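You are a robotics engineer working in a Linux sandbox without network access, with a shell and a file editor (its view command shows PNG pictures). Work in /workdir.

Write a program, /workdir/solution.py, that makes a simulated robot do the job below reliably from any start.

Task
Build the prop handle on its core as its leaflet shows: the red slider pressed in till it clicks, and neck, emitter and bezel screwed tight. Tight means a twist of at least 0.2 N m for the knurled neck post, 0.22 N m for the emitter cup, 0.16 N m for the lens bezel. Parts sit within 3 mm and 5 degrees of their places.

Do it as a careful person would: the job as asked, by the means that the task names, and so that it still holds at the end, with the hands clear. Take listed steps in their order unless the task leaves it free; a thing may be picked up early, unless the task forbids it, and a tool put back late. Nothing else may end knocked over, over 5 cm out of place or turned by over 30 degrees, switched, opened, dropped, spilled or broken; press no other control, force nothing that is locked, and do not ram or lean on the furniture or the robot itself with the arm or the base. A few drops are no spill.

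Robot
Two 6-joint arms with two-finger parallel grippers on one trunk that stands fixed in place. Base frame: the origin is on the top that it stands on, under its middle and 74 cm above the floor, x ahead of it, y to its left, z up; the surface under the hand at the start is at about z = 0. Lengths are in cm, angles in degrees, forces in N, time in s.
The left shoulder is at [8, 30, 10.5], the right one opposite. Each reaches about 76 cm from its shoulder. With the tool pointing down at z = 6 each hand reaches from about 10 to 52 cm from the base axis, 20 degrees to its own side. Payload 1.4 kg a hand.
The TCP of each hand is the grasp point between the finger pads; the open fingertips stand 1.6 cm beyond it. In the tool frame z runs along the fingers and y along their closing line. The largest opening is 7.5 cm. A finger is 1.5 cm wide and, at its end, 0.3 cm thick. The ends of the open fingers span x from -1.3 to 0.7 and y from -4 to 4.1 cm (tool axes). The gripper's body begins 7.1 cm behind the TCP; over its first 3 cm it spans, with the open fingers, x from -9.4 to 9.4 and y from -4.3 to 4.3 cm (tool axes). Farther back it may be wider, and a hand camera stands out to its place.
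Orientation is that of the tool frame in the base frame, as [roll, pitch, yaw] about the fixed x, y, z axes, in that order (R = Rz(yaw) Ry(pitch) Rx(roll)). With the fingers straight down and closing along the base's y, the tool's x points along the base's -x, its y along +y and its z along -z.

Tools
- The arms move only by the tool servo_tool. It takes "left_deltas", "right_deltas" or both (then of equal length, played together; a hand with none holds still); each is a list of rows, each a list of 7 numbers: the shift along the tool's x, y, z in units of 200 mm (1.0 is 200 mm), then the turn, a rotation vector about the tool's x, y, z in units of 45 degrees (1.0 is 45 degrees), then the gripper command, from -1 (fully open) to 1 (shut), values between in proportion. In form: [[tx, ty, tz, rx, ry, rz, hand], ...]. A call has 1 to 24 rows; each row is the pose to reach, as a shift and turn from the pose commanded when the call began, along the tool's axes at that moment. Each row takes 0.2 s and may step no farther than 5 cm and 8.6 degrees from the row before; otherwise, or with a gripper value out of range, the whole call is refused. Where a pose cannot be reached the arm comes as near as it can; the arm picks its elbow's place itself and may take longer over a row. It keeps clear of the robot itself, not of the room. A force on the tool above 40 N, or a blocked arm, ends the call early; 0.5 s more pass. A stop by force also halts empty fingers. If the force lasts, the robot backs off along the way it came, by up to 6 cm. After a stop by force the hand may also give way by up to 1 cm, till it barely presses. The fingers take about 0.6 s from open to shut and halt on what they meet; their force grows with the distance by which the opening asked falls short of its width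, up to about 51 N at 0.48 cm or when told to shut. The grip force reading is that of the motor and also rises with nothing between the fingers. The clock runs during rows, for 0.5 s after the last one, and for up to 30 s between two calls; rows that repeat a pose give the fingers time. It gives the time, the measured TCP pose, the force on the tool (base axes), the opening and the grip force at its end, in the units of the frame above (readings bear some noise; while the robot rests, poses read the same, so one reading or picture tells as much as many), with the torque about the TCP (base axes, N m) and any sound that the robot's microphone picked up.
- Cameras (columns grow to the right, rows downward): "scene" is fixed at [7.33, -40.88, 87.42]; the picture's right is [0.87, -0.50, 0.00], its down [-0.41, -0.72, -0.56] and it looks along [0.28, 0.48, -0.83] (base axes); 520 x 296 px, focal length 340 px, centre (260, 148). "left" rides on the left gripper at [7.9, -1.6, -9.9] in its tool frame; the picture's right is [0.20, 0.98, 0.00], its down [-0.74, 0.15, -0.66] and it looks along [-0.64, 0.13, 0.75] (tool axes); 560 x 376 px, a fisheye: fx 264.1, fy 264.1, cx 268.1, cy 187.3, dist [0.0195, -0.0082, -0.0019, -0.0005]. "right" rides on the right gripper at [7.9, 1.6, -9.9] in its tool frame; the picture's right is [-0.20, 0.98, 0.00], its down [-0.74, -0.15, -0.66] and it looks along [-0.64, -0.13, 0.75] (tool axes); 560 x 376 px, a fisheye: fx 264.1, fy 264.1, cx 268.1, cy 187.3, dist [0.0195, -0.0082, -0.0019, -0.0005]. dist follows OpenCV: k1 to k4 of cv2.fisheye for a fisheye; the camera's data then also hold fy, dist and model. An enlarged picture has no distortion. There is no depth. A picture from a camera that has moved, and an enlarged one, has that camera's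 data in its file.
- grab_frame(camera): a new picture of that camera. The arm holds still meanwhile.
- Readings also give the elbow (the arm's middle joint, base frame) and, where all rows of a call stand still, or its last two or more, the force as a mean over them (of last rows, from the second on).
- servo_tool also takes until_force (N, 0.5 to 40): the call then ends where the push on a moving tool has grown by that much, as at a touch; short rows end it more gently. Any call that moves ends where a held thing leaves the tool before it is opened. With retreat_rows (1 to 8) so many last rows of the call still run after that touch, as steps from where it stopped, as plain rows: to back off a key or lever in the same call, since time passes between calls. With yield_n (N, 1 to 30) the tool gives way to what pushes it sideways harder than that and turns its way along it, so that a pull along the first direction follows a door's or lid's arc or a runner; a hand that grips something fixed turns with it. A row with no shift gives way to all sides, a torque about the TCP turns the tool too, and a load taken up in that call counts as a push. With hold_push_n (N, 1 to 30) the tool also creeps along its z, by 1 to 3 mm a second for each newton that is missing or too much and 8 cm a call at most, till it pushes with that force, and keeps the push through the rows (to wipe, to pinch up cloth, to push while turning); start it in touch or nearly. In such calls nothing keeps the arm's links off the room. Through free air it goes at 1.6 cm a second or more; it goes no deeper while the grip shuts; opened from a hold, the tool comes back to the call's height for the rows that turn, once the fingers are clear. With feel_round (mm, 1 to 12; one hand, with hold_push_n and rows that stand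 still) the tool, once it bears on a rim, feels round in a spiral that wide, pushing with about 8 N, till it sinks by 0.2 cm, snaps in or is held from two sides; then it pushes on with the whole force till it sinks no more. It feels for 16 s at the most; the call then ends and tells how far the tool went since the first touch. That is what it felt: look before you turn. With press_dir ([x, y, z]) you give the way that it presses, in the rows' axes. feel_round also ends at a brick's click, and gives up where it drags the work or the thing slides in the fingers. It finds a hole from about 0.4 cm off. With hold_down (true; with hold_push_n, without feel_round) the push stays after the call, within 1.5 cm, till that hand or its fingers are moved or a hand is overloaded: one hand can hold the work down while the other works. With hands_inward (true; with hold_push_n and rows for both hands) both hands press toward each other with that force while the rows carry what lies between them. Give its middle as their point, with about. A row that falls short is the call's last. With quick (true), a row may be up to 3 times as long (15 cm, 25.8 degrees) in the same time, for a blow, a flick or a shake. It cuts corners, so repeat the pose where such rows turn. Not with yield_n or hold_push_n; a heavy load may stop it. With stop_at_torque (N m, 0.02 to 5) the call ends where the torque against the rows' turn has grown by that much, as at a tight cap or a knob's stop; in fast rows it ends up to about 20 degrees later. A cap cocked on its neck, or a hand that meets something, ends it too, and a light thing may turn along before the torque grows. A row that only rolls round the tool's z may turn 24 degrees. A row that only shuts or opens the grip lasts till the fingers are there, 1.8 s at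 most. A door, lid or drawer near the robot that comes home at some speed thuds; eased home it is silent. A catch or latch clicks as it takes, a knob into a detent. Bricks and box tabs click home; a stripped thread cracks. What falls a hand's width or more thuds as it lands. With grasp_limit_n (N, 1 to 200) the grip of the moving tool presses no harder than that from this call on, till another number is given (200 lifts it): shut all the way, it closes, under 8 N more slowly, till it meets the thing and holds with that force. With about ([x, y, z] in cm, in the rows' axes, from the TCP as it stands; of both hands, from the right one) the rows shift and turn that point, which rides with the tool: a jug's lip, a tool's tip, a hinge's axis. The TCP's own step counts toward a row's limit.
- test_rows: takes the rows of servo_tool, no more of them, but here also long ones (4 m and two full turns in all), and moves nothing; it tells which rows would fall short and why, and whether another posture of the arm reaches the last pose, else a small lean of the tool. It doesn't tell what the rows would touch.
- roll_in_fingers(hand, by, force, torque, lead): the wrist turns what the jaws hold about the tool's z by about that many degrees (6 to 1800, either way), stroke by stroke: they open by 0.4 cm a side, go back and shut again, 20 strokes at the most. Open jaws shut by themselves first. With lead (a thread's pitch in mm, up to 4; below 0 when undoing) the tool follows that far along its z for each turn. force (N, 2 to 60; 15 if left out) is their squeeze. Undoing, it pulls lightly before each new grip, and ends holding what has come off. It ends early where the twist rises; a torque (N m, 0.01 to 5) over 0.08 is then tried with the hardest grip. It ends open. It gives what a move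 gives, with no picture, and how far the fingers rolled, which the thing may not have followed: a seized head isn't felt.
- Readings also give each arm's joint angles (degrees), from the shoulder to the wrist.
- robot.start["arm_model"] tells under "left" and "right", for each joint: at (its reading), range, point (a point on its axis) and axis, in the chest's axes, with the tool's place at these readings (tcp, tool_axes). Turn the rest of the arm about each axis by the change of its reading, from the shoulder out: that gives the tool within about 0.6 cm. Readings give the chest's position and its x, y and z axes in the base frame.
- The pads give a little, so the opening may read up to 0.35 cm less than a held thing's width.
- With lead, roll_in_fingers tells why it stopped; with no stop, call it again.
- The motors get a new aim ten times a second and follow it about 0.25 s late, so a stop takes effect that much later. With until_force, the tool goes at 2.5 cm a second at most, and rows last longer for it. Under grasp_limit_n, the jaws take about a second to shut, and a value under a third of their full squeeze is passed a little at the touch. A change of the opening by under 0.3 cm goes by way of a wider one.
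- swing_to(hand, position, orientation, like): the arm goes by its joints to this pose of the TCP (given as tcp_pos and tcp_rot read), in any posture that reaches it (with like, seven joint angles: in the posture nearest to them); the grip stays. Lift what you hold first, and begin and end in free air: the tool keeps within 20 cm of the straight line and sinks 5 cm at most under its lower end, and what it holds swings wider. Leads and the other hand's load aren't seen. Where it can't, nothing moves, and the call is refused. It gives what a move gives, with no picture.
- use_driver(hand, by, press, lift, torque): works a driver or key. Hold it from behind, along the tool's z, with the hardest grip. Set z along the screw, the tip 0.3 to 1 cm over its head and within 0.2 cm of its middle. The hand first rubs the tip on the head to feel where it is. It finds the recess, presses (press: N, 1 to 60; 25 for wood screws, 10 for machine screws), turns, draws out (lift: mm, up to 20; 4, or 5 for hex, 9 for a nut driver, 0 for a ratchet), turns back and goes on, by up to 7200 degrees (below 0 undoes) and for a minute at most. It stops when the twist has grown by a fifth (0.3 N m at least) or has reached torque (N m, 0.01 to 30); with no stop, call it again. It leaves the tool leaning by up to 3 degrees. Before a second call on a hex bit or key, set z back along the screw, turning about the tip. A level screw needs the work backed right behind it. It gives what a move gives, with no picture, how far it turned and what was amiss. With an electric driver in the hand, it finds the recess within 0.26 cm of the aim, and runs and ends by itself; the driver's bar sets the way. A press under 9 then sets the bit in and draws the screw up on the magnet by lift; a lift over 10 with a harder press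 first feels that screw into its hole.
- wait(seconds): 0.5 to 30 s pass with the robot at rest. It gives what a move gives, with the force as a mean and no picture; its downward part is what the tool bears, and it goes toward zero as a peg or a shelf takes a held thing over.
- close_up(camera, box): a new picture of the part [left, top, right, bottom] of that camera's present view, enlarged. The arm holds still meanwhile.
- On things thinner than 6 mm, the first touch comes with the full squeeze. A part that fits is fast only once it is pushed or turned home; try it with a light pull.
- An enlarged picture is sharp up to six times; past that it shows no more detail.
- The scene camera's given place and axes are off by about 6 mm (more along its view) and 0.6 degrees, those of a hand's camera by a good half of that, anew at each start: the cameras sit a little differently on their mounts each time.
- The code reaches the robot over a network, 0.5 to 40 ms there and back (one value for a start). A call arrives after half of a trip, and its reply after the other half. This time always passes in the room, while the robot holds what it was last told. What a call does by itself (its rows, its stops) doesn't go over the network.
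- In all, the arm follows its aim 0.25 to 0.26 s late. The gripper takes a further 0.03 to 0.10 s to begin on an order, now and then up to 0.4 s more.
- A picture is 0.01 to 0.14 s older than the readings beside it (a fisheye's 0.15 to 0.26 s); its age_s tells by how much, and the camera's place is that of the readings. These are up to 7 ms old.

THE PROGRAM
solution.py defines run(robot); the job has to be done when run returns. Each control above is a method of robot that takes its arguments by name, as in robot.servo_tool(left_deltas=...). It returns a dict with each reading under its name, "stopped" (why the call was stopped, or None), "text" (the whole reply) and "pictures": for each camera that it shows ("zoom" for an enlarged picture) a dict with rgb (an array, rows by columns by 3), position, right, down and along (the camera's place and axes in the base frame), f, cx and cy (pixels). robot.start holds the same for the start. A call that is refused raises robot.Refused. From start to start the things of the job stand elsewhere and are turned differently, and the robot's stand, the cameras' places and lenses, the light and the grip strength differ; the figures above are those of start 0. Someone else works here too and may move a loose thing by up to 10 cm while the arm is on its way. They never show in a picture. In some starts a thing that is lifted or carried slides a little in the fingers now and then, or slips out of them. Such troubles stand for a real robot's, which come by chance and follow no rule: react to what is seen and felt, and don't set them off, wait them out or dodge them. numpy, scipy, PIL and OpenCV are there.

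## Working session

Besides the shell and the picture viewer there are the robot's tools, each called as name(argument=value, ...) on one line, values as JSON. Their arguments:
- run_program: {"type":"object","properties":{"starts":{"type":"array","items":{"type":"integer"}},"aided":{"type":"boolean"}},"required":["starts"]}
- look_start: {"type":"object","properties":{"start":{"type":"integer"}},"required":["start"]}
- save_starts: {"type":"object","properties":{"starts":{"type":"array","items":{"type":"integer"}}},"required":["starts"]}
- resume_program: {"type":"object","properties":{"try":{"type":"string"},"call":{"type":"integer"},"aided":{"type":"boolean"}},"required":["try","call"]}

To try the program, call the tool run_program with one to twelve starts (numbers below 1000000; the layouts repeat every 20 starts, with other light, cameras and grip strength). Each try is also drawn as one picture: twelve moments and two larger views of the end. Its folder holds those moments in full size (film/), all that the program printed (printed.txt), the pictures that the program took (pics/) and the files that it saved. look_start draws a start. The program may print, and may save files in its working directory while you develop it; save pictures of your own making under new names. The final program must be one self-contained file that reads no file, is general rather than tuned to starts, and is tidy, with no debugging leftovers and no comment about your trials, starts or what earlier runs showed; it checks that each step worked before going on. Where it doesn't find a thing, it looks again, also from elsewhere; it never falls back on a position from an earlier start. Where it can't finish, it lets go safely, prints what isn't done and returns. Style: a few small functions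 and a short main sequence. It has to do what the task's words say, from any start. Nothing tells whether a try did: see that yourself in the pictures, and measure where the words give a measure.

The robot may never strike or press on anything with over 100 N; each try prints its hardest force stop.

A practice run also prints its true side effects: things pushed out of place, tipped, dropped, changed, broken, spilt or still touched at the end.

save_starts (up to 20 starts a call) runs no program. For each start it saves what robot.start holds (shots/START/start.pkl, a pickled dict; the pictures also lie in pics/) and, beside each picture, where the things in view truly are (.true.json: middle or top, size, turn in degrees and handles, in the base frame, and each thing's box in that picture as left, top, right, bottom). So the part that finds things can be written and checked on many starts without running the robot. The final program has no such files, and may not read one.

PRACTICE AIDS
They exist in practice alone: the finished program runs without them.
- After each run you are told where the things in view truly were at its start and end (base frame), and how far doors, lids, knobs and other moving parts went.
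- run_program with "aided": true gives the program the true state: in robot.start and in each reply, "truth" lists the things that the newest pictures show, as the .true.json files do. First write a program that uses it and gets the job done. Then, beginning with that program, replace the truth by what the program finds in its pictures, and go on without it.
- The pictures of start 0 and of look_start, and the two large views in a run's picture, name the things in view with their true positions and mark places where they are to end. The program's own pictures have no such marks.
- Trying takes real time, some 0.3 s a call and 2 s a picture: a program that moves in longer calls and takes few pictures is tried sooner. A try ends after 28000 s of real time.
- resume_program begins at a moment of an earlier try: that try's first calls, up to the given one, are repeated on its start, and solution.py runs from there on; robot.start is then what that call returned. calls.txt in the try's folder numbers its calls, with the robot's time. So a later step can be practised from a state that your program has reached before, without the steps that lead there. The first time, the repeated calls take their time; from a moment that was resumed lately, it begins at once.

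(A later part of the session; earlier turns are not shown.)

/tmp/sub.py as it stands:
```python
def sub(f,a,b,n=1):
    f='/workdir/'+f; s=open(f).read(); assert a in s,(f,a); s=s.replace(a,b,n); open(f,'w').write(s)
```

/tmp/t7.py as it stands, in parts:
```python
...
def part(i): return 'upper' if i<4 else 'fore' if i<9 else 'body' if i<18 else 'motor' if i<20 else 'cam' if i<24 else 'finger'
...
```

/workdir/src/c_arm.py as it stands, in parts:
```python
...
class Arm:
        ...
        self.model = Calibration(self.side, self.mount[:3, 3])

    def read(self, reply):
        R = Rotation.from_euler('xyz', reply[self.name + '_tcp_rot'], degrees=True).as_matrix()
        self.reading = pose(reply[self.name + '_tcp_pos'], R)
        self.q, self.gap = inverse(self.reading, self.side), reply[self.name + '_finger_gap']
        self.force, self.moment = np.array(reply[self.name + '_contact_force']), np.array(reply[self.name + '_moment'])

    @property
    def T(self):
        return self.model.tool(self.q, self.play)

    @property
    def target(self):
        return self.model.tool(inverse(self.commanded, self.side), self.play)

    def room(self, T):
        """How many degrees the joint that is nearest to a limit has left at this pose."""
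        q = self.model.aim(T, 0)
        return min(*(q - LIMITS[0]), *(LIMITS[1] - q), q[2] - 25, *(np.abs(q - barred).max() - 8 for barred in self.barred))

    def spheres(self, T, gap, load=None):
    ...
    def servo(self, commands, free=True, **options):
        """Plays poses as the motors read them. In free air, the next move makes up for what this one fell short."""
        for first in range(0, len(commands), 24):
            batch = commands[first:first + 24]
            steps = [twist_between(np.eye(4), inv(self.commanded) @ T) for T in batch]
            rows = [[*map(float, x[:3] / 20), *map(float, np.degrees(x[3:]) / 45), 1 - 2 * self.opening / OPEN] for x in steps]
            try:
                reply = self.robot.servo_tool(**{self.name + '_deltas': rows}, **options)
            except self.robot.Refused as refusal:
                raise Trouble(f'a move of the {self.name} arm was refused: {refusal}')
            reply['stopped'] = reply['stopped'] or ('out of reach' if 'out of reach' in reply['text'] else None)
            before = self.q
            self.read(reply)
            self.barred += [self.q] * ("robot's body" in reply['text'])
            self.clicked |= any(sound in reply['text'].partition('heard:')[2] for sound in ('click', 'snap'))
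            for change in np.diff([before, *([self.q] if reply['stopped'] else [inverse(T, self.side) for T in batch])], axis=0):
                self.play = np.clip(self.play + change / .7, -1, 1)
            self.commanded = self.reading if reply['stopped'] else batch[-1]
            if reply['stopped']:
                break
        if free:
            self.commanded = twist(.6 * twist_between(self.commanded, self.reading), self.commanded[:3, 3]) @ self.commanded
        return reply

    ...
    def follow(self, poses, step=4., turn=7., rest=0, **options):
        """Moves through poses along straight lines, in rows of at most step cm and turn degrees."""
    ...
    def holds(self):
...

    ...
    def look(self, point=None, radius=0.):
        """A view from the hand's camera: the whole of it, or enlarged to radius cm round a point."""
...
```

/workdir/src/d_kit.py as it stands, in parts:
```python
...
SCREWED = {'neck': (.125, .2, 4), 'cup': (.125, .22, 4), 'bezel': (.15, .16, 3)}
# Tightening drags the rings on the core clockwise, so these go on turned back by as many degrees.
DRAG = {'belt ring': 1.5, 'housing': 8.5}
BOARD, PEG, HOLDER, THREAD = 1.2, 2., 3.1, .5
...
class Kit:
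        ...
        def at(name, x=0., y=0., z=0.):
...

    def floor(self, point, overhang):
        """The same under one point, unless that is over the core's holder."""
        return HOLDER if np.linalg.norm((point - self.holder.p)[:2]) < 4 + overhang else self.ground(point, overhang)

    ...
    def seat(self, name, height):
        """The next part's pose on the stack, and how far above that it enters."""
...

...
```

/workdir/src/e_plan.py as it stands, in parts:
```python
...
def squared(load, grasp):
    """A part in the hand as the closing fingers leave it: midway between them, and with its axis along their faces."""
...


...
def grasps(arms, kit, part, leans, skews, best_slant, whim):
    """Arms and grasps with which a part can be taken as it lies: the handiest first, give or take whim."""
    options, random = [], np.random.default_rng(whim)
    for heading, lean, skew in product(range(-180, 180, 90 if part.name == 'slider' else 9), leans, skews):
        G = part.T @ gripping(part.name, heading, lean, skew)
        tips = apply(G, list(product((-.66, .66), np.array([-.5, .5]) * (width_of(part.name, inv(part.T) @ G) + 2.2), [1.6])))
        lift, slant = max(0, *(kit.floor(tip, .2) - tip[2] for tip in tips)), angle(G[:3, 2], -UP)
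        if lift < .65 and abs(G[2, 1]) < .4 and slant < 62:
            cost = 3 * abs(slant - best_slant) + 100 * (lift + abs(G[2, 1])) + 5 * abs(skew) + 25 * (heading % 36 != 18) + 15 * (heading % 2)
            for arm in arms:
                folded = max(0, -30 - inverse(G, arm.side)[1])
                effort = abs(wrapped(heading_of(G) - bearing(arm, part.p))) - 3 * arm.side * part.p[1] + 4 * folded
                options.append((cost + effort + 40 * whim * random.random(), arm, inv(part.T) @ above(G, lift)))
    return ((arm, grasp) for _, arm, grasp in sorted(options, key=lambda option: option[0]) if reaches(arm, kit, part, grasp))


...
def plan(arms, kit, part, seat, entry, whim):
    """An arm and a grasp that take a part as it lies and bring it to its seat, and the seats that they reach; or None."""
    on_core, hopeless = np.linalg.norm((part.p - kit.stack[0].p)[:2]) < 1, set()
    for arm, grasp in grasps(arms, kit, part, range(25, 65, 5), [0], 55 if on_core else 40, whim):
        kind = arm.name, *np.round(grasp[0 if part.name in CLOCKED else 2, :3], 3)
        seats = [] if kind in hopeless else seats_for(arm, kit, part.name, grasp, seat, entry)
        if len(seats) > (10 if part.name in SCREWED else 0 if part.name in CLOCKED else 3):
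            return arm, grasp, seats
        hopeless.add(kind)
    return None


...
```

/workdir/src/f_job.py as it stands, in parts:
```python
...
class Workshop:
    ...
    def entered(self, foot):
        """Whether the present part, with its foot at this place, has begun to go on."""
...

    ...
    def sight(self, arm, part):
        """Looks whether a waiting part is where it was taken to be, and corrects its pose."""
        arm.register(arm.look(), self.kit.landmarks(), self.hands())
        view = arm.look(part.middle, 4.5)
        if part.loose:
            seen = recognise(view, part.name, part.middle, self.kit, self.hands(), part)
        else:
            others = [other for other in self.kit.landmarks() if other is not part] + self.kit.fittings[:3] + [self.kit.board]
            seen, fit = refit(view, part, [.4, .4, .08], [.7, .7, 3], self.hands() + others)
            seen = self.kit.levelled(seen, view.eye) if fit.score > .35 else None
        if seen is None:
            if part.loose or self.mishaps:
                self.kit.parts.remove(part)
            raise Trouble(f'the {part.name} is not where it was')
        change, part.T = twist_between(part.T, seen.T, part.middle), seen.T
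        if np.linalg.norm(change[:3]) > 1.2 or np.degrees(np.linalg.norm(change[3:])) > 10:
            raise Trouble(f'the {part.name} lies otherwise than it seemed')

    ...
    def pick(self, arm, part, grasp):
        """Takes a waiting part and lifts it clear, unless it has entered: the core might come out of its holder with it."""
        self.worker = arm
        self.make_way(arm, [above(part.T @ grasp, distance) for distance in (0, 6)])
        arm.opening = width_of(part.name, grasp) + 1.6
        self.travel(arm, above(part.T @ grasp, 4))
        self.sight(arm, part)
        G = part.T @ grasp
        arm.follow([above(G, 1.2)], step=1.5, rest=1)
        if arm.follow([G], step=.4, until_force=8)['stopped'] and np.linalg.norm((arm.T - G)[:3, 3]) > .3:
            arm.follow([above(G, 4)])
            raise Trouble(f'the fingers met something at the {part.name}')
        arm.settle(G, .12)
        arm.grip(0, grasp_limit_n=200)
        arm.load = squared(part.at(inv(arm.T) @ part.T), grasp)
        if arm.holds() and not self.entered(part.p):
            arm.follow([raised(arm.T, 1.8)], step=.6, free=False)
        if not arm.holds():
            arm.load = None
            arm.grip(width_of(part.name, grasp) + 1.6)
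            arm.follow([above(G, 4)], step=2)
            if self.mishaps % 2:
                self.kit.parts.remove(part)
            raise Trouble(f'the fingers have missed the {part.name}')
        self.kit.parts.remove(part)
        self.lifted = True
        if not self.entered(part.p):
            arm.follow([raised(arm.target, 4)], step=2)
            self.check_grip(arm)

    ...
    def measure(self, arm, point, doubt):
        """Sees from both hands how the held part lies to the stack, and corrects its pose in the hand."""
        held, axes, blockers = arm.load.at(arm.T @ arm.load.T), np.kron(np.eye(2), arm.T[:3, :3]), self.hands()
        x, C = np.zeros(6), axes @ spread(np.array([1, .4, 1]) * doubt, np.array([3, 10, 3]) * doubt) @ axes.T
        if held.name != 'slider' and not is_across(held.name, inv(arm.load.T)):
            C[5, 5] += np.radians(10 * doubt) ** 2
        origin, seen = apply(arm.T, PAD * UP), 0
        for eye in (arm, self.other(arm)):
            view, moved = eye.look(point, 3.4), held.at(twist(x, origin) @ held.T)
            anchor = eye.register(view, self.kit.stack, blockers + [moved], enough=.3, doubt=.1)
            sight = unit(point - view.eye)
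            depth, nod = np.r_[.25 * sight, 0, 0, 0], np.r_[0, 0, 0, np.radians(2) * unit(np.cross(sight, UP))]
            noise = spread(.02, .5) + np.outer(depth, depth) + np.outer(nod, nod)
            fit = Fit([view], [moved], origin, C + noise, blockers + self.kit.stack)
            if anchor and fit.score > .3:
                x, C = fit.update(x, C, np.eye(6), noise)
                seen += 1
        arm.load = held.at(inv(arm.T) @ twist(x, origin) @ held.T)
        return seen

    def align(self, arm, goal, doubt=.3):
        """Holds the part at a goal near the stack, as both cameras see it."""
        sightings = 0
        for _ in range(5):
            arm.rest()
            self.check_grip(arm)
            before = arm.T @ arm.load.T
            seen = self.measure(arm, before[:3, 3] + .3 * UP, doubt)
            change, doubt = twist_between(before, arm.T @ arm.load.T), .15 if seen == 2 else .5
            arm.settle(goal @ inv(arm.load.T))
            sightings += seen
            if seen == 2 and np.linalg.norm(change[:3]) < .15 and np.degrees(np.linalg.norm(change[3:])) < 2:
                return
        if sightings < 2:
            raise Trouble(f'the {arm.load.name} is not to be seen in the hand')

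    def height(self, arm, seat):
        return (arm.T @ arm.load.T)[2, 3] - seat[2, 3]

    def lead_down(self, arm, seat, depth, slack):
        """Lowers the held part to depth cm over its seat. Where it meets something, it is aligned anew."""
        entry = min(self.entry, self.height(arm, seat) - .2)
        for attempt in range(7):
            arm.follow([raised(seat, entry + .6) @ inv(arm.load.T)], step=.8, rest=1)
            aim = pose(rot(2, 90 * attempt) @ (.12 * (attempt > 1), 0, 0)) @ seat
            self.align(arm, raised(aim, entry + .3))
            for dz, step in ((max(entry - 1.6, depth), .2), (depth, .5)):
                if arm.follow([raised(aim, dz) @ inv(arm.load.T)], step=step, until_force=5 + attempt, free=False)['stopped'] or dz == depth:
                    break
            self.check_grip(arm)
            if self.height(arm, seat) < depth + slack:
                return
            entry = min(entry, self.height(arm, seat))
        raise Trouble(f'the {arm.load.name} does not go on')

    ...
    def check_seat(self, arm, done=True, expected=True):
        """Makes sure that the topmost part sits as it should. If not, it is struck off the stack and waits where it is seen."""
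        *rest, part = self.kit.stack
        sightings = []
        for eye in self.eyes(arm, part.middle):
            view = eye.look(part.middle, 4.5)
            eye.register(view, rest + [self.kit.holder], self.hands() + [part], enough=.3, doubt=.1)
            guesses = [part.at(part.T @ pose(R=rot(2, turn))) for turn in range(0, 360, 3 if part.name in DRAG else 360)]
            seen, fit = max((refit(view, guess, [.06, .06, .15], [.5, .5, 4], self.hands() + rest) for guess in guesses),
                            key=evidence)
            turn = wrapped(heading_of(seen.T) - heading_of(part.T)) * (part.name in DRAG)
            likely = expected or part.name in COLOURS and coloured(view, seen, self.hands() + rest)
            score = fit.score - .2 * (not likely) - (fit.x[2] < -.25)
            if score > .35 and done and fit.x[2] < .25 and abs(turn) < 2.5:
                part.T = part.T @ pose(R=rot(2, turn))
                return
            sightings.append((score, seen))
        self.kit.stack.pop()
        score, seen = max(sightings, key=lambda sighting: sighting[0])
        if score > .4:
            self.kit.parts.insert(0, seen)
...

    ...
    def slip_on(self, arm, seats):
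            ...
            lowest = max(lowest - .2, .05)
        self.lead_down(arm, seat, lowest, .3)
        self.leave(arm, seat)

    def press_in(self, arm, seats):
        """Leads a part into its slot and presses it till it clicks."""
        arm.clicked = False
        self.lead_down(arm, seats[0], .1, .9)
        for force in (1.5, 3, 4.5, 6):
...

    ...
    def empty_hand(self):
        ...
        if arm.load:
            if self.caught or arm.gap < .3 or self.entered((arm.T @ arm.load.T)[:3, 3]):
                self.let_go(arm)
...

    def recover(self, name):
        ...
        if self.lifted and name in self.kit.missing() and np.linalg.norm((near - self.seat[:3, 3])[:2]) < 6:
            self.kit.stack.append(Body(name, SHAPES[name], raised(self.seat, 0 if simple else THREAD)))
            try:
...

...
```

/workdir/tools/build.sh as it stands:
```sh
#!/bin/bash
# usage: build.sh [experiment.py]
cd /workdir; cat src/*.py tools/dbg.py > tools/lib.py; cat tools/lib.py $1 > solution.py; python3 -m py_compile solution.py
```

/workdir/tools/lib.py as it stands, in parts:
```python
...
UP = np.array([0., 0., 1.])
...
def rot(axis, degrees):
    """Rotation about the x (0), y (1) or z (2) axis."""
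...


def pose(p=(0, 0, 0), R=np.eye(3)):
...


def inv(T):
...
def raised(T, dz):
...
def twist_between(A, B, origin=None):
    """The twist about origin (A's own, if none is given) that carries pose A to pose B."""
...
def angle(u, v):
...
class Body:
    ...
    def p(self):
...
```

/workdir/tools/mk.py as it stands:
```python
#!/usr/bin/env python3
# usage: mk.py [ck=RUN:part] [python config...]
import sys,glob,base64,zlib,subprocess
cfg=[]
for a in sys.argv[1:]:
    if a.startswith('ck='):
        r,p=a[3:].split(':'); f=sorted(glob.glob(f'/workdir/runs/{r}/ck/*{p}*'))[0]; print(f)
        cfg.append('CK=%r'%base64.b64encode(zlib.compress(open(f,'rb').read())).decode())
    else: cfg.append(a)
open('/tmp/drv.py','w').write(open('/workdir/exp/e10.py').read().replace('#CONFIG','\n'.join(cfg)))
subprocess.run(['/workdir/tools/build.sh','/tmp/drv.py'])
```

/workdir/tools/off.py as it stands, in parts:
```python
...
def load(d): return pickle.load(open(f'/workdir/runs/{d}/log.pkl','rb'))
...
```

```bash
cd /workdir && export OMP_NUM_THREADS=1 OPENBLAS_NUM_THREADS=1 && python3 - <<'EOF'
import sys; sys.path.insert(0,'/tmp')
from sub import sub
sub('src/c_arm.py',"        if free:\n","        if free and np.linalg.norm(self.force) < 5:\n")
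sub('src/d_kit.py','''    def floor(self, point, overhang):''','''    def on_core(self, part):
        return np.linalg.norm((part.p - self.stack[0].p)[:2]) < 1

    def floor(self, point, overhang):''')
sub('src/e_plan.py',"""        lift, slant = max(0, *(kit.floor(tip, .2) - tip[2] for tip in tips)), angle(G[:3, 2], -UP)
        if lift < .65 and""","""        floors = [part.p[2] + .1 if kit.on_core(part) else kit.floor(tip, .2) for tip in tips]
        lift, slant = max(0, *(floors - tips[:, 2])), angle(G[:3, 2], -UP)
        if lift < .7 and""")
sub('src/e_plan.py',"""    on_core, hopeless = np.linalg.norm((part.p - kit.stack[0].p)[:2]) < 1, set()
    for arm, grasp in grasps(arms, kit, part, range(25, 65, 5), [0], 55 if on_core else 40, whim):""","""    hopeless = set()
    for arm, grasp in grasps(arms, kit, part, range(25, 65, 5), [0], 55 if kit.on_core(part) else 40, whim):""")
sub('src/d_kit.py',"DRAG = {'belt ring': 1.5, ","DRAG = {'belt ring': 2, ")
sub('src/f_job.py',"""        view = arm.look(part.middle, 4.5)
        if part.loose:""","""        if self.entered(part.p):
            return
        view = arm.look(part.middle, 4.5)
        if part.loose:""")
sub('src/f_job.py',"""        arm.load = squared(part.at(inv(arm.T) @ part.T), grasp)
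        if arm.holds() and not self.entered(part.p):
            arm.follow(""","""        arm.load, free = part.at(inv(arm.T) @ part.T), not self.entered(part.p)
        if arm.holds() and free:
            arm.load = squared(arm.load, grasp)
            arm.follow(""")
sub('src/f_job.py',"""        self.lifted = True
        if not self.entered(part.p):""","""        self.lifted = True
        if free:""")
sub('src/f_job.py',"""        entry = min(self.entry, self.height(arm, seat) - .2)
        for attempt in range(7):
            arm.follow([raised(seat, entry + .6) @ inv(arm.load.T)], step=.8, rest=1)
            aim = pose(rot(2, 90 * attempt) @ (.12 * (attempt > 1), 0, 0)) @ seat
            self.align(arm, raised(aim, entry + .3))
""","""        entry = min(self.entry, self.height(arm, seat))
        for attempt in range(7):
            aim = pose(rot(2, 90 * attempt) @ (.12 * (attempt > 1), 0, 0)) @ seat
            if attempt or not self.entered(arm.held.p):
                arm.follow([raised(seat, entry + .6) @ inv(arm.load.T)], step=.8, rest=1)
                self.align(arm, raised(aim, entry + .3))
""")
sub('src/c_arm.py',"""    @property
    def target(self):""","""    @property
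    def held(self):
        return self.load.at(self.T @ self.load.T)

    @property
    def target(self):""")
sub('src/f_job.py',"self.entered((arm.T @ arm.load.T)[:3, 3])","self.entered(arm.held.p)")
sub('src/f_job.py',"held, axes, blockers = arm.load.at(arm.T @ arm.load.T), ","held, axes, blockers = arm.held, ")
sub('src/f_job.py',"""            before = arm.T @ arm.load.T
""","""            before = arm.held.T
""")
sub('src/f_job.py',"twist_between(before, arm.T @ arm.load.T)","twist_between(before, arm.held.T)")
sub('src/f_job.py',"return (arm.T @ arm.load.T)[2, 3] - seat[2, 3]","return arm.held.p[2] - seat[2, 3]")
sub('src/f_job.py',"raised(self.seat, 0 if simple else THREAD)","raised(self.seat, THREAD * (name in SCREWED))")
sub('src/f_job.py',"""        arm.clicked = False
        self.lead_down""","""        self.lead_down""")
sub('src/f_job.py',"abs(turn) < 2.5","abs(turn) < 3")
EOF
sed -n '/def press_in/,/def screw_on/p' src/f_job.py; tools/mk.py "TURNS={94:{'belt ring':14},46:{'belt ring':-9},41:{'belt ring':6},42:{'belt ring':-25}}" "UPTO={94:2,46:2,41:1,42:1}"
```

```text
    def press_in(self, arm, seats):
        """Leads a part into its slot and presses it till it clicks."""
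        self.lead_down(arm, seats[0], .1, .9)
        for force in (1.5, 3, 4.5, 6):
            if not arm.clicked:
                arm.press(raised(seats[0], .1) @ inv(arm.load.T), force)
        arm.press(seats[0] @ inv(arm.load.T), 0)
        if not arm.clicked:
            raise Trouble(f'the {arm.load.name} has not clicked')
        self.caught = True
        self.leave(arm, seats[0])

    def screw_on(self, arm, seats):
```

run_program(starts=[94,46,41,42], aided=true)

```text
start 94: the program ran to its end; ended at 359 s after 131 calls; force stops 0; side effects: none; picture: runs/041_start94/film.png
truly, at the start (base frame, cm): belt ring middle [34.3, 14.1, 2.3], turned -90.0 degrees; ribbed collar middle [42.1, 30.0, 2.5], turned -90.0 degrees; leather grip ring middle [26.5, 22.5, 2.8], turned -90.0 degrees; brass spacer middle [34.3, 37.5, 2.3], turned -90.0 degrees; leather grip ring middle [42.1, 15.0, 2.8], turned -90.0 degrees; brass spacer middle [26.5, 30.0, 2.3], turned -90.0 degrees; leather grip ring middle [34.3, 22.5, 2.8], turned -90.0 degrees; brass spacer middle [26.5, 15.0, 2.3], turned -90.0 degrees; leather grip ring middle [42.1, 22.5, 2.8], turned -90.0 degrees; switch housing middle [33.6, 30.0, 4.1], turned -90.0 degrees; copper ring middle [26.5, -22.6, 2.4], turned -90.0 degrees; small cooling fin middle [26.5, -7.0, 2.5], turned -90.0 degrees; medium cooling fin middle [42.1, -22.6, 2.5], turned -90.0 degrees; large cooling fin middle [34.3, -7.0, 2.5], turned -90.0 degrees; lamp module middle [40.7, 6.4, 2.4], turned -151.0 degrees; green lens middle [43.3, -32.7, 2.2], turned -43.0 degrees
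truly, at the end (base frame, cm): belt ring middle [33.5, 3.2, 3.9], turned -87.0 degrees; ribbed collar middle [33.5, 4.0, 4.6], turned -151.0 degrees; leather grip ring middle [26.5, 22.5, 2.8], turned -90.0 degrees; brass spacer middle [34.3, 37.5, 2.3], turned -90.0 degrees; leather grip ring middle [42.1, 15.0, 2.8], turned -90.0 degrees; brass spacer middle [26.5, 30.0, 2.3], turned -90.0 degrees; leather grip ring middle [34.3, 22.5, 2.8], turned -90.0 degrees; brass spacer middle [26.5, 15.0, 2.3], turned -90.0 degrees; leather grip ring middle [42.1, 22.5, 2.8], turned -90.0 degrees; switch housing middle [33.6, 30.0, 4.1], turned -90.0 degrees; copper ring middle [26.5, -22.6, 2.4], turned -90.0 degrees; small cooling fin middle [26.5, -7.0, 2.5], turned -90.0 degrees; medium cooling fin middle [42.1, -22.6, 2.5], turned -90.0 degrees; large cooling fin middle [34.3, -7.0, 2.5], turned -90.0 degrees; lamp module middle [40.7, 6.4, 2.4], turned -151.0 degrees; green lens middle [43.3, -32.7, 2.2], turned -43.0 degrees
test turn
Mishap: the belt ring does not sit on the stack as it should.

start 46: the program ran to its end; ended at 404 s after 134 calls; force stops 0; side effects: none; picture: runs/041_start46/film.png
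truly, at the start (base frame, cm): belt ring middle [29.3, 9.1, 2.3], turned -90.0 degrees; ribbed collar middle [37.1, 25.0, 2.5], turned -90.0 degrees; leather grip ring middle [21.5, 17.5, 2.8], turned -90.0 degrees; brass spacer middle [29.3, 32.5, 2.3], turned -90.0 degrees; leather grip ring middle [37.1, 10.0, 2.8], turned -90.0 degrees; brass spacer middle [21.5, 25.0, 2.3], turned -90.0 degrees; leather grip ring middle [29.3, 17.5, 2.8], turned -90.0 degrees; brass spacer middle [21.5, 10.0, 2.3], turned -90.0 degrees; leather grip ring middle [37.1, 17.5, 2.8], turned -90.0 degrees; switch housing middle [28.6, 25.0, 4.1], turned -90.0 degrees; copper ring middle [21.5, -27.6, 2.4], turned -90.0 degrees; small cooling fin middle [21.5, -12.0, 2.5], turned -90.0 degrees; medium cooling fin middle [37.1, -27.6, 2.5], turned -90.0 degrees; large cooling fin middle [29.3, -12.0, 2.5], turned -90.0 degrees; lamp module middle [11.5, -18.0, 1.2], turned 146.0 degrees; green lens middle [12.2, -0.7, 1.0], turned -77.0 degrees
truly, at the end (base frame, cm): belt ring middle [28.6, -1.9, 3.9], turned -88.0 degrees; ribbed collar middle [28.5, -1.0, 4.6], turned -124.0 degrees; leather grip ring middle [21.5, 17.5, 2.8], turned -90.0 degrees; brass spacer middle [29.3, 32.5, 2.3], turned -90.0 degrees; leather grip ring middle [37.1, 10.0, 2.8], turned -90.0 degrees; brass spacer middle [21.5, 25.0, 2.3], turned -90.0 degrees; leather grip ring middle [29.3, 17.5, 2.8], turned -90.0 degrees; brass spacer middle [21.5, 10.0, 2.3], turned -90.0 degrees; leather grip ring middle [37.1, 17.5, 2.8], turned -90.0 degrees; switch housing middle [28.6, 25.0, 4.1], turned -90.0 degrees; copper ring middle [21.5, -27.6, 2.4], turned -90.0 degrees; small cooling fin middle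 [21.5, -12.0, 2.5], turned -90.0 degrees; medium cooling fin middle [37.1, -27.6, 2.5], turned -90.0 degrees; large cooling fin middle [29.3, -12.0, 2.5], turned -90.0 degrees; lamp module middle [11.5, -18.0, 1.2], turned 146.0 degrees; green lens middle [12.2, -0.7, 1.0], turned -77.0 degrees
test turn
Mishap: the belt ring does not sit on the stack as it should.

start 41: the program ran to its end; ended at 314 s after 93 calls; force stops 0; side effects: none; picture: runs/041_start41/film.png
truly, at the start (base frame, cm): belt ring middle [34.3, 19.1, 2.3], turned -90.0 degrees; ribbed collar middle [42.1, 35.0, 2.5], turned -90.0 degrees; leather grip ring middle [26.5, 27.5, 2.8], turned -90.0 degrees; brass spacer middle [34.3, 42.5, 2.3], turned -90.0 degrees; leather grip ring middle [42.1, 20.0, 2.8], turned -90.0 degrees; brass spacer middle [26.5, 35.0, 2.3], turned -90.0 degrees; leather grip ring middle [34.3, 27.5, 2.8], turned -90.0 degrees; brass spacer middle [26.5, 20.0, 2.3], turned -90.0 degrees; leather grip ring middle [42.1, 27.5, 2.8], turned -90.0 degrees; switch housing middle [33.6, 35.0, 4.1], turned -90.0 degrees; copper ring middle [26.5, -17.6, 2.4], turned -90.0 degrees; small cooling fin middle [26.5, -2.0, 2.5], turned -90.0 degrees; medium cooling fin middle [42.1, -17.6, 2.5], turned -90.0 degrees; large cooling fin middle [34.3, -2.0, 2.5], turned -90.0 degrees; lamp module middle [47.7, -19.0, 2.4], turned 52.0 degrees; green lens middle [16.5, 9.0, 1.0], turned 102.0 degrees
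truly, at the end (base frame, cm): belt ring middle [33.6, 8.0, 3.9], turned -88.0 degrees; ribbed collar middle [42.1, 35.0, 2.5], turned -90.0 degrees; leather grip ring middle [26.5, 27.5, 2.8], turned -90.0 degrees; brass spacer middle [34.3, 42.5, 2.3], turned -90.0 degrees; leather grip ring middle [42.1, 20.0, 2.8], turned -90.0 degrees; brass spacer middle [26.5, 35.0, 2.3], turned -90.0 degrees; leather grip ring middle [34.3, 27.5, 2.8], turned -90.0 degrees; brass spacer middle [26.5, 20.0, 2.3], turned -90.0 degrees; leather grip ring middle [42.1, 27.5, 2.8], turned -90.0 degrees; switch housing middle [33.6, 35.0, 4.1], turned -90.0 degrees; copper ring middle [26.5, -17.6, 2.4], turned -90.0 degrees; small cooling fin middle [26.5, -2.0, 2.5], turned -90.0 degrees; medium cooling fin middle [42.1, -17.6, 2.5], turned -90.0 degrees; large cooling fin middle [34.3, -2.0, 2.5], turned -90.0 degrees; lamp module middle [47.7, -19.0, 2.4], turned 52.0 degrees; green lens middle [16.5, 9.0, 1.0], turned 102.0 degrees
test turn
Mishap: the belt ring does not sit on the stack as it should.

start 42: the program ran to its end; ended at 428 s after 116 calls; force stops 0; side effects: none; picture: runs/041_start42/film.png
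truly, at the start (base frame, cm): belt ring middle [29.3, 4.1, 2.3], turned -90.0 degrees; ribbed collar middle [37.1, 20.0, 2.5], turned -90.0 degrees; leather grip ring middle [21.5, 12.5, 2.8], turned -90.0 degrees; brass spacer middle [29.3, 27.5, 2.3], turned -90.0 degrees; leather grip ring middle [37.1, 5.0, 2.8], turned -90.0 degrees; brass spacer middle [21.5, 20.0, 2.3], turned -90.0 degrees; leather grip ring middle [29.3, 12.5, 2.8], turned -90.0 degrees; brass spacer middle [21.5, 5.0, 2.3], turned -90.0 degrees; leather grip ring middle [37.1, 12.5, 2.8], turned -90.0 degrees; switch housing middle [28.6, 20.0, 4.1], turned -90.0 degrees; copper ring middle [21.5, -32.6, 2.4], turned -90.0 degrees; small cooling fin middle [21.5, -17.0, 2.5], turned -90.0 degrees; medium cooling fin middle [37.1, -32.6, 2.5], turned -90.0 degrees; large cooling fin middle [29.3, -17.0, 2.5], turned -90.0 degrees; lamp module middle [12.3, -0.2, 1.2], turned -103.0 degrees; green lens middle [18.6, -8.5, 2.2], turned 99.0 degrees
truly, at the end (base frame, cm): belt ring middle [28.6, -6.9, 3.9], turned -88.0 degrees; ribbed collar middle [37.1, 20.0, 2.5], turned -90.0 degrees; leather grip ring middle [21.5, 12.5, 2.8], turned -90.0 degrees; brass spacer middle [29.3, 27.5, 2.3], turned -90.0 degrees; leather grip ring middle [37.1, 5.0, 2.8], turned -90.0 degrees; leather grip ring middle [29.3, 12.5, 2.8], turned -90.0 degrees; brass spacer middle [21.5, 5.0, 2.3], turned -90.0 degrees; leather grip ring middle [37.1, 12.5, 2.8], turned -90.0 degrees; switch housing middle [28.6, 20.0, 4.1], turned -90.0 degrees; copper ring middle [21.5, -32.6, 2.4], turned -90.0 degrees; small cooling fin middle [21.5, -17.0, 2.5], turned -90.0 degrees; medium cooling fin middle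 [37.1, -32.6, 2.5], turned -90.0 degrees; large cooling fin middle [29.3, -17.0, 2.5], turned -90.0 degrees; lamp module middle [12.3, -0.2, 1.2], turned -103.0 degrees; green lens middle [18.6, -8.5, 2.2], turned 99.0 degrees; switch slider middle [37.1, -17.0, 3.0], turned -90.0 degrees
test turn
Mishap: the belt ring does not sit on the stack as it should.
Mishap: the belt ring does not sit on the stack as it should.
```

```bash
cd /workdir; ls; wc -l src/*.py; ls runs | tail -20; cat tools/mk.py
```

```text
__pycache__
exp
pics
runs
shots
solution.py
src
start0
tools
v
  233 src/a_geom.py
  194 src/b_vision.py
  277 src/c_arm.py
  288 src/d_kit.py
  156 src/e_plan.py
  466 src/f_job.py
 1614 total
033_start63
034_start66
034_start69
034_start81
034_start82
035_start6
036_start28
036_start46
037_start6
038_start46
039_start85
039_start86
039_start88
039_start94
040_start46
040_start94
041_start41
041_start42
041_start46
041_start94
#!/usr/bin/env python3
# usage: mk.py [ck=RUN:part] [python config...]
import sys,glob,base64,zlib,subprocess
cfg=[]
for a in sys.argv[1:]:
    if a.startswith('ck='):
        r,p=a[3:].split(':'); f=sorted(glob.glob(f'/workdir/runs/{r}/ck/*{p}*'))[0]; print(f)
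        cfg.append('CK=%r'%base64.b64encode(zlib.compress(open(f,'rb').read())).decode())
    else: cfg.append(a)
open('/tmp/drv.py','w').write(open('/workdir/exp/e10.py').read().replace('#CONFIG','\n'.join(cfg)))
subprocess.run(['/workdir/tools/build.sh','/tmp/drv.py'])
```

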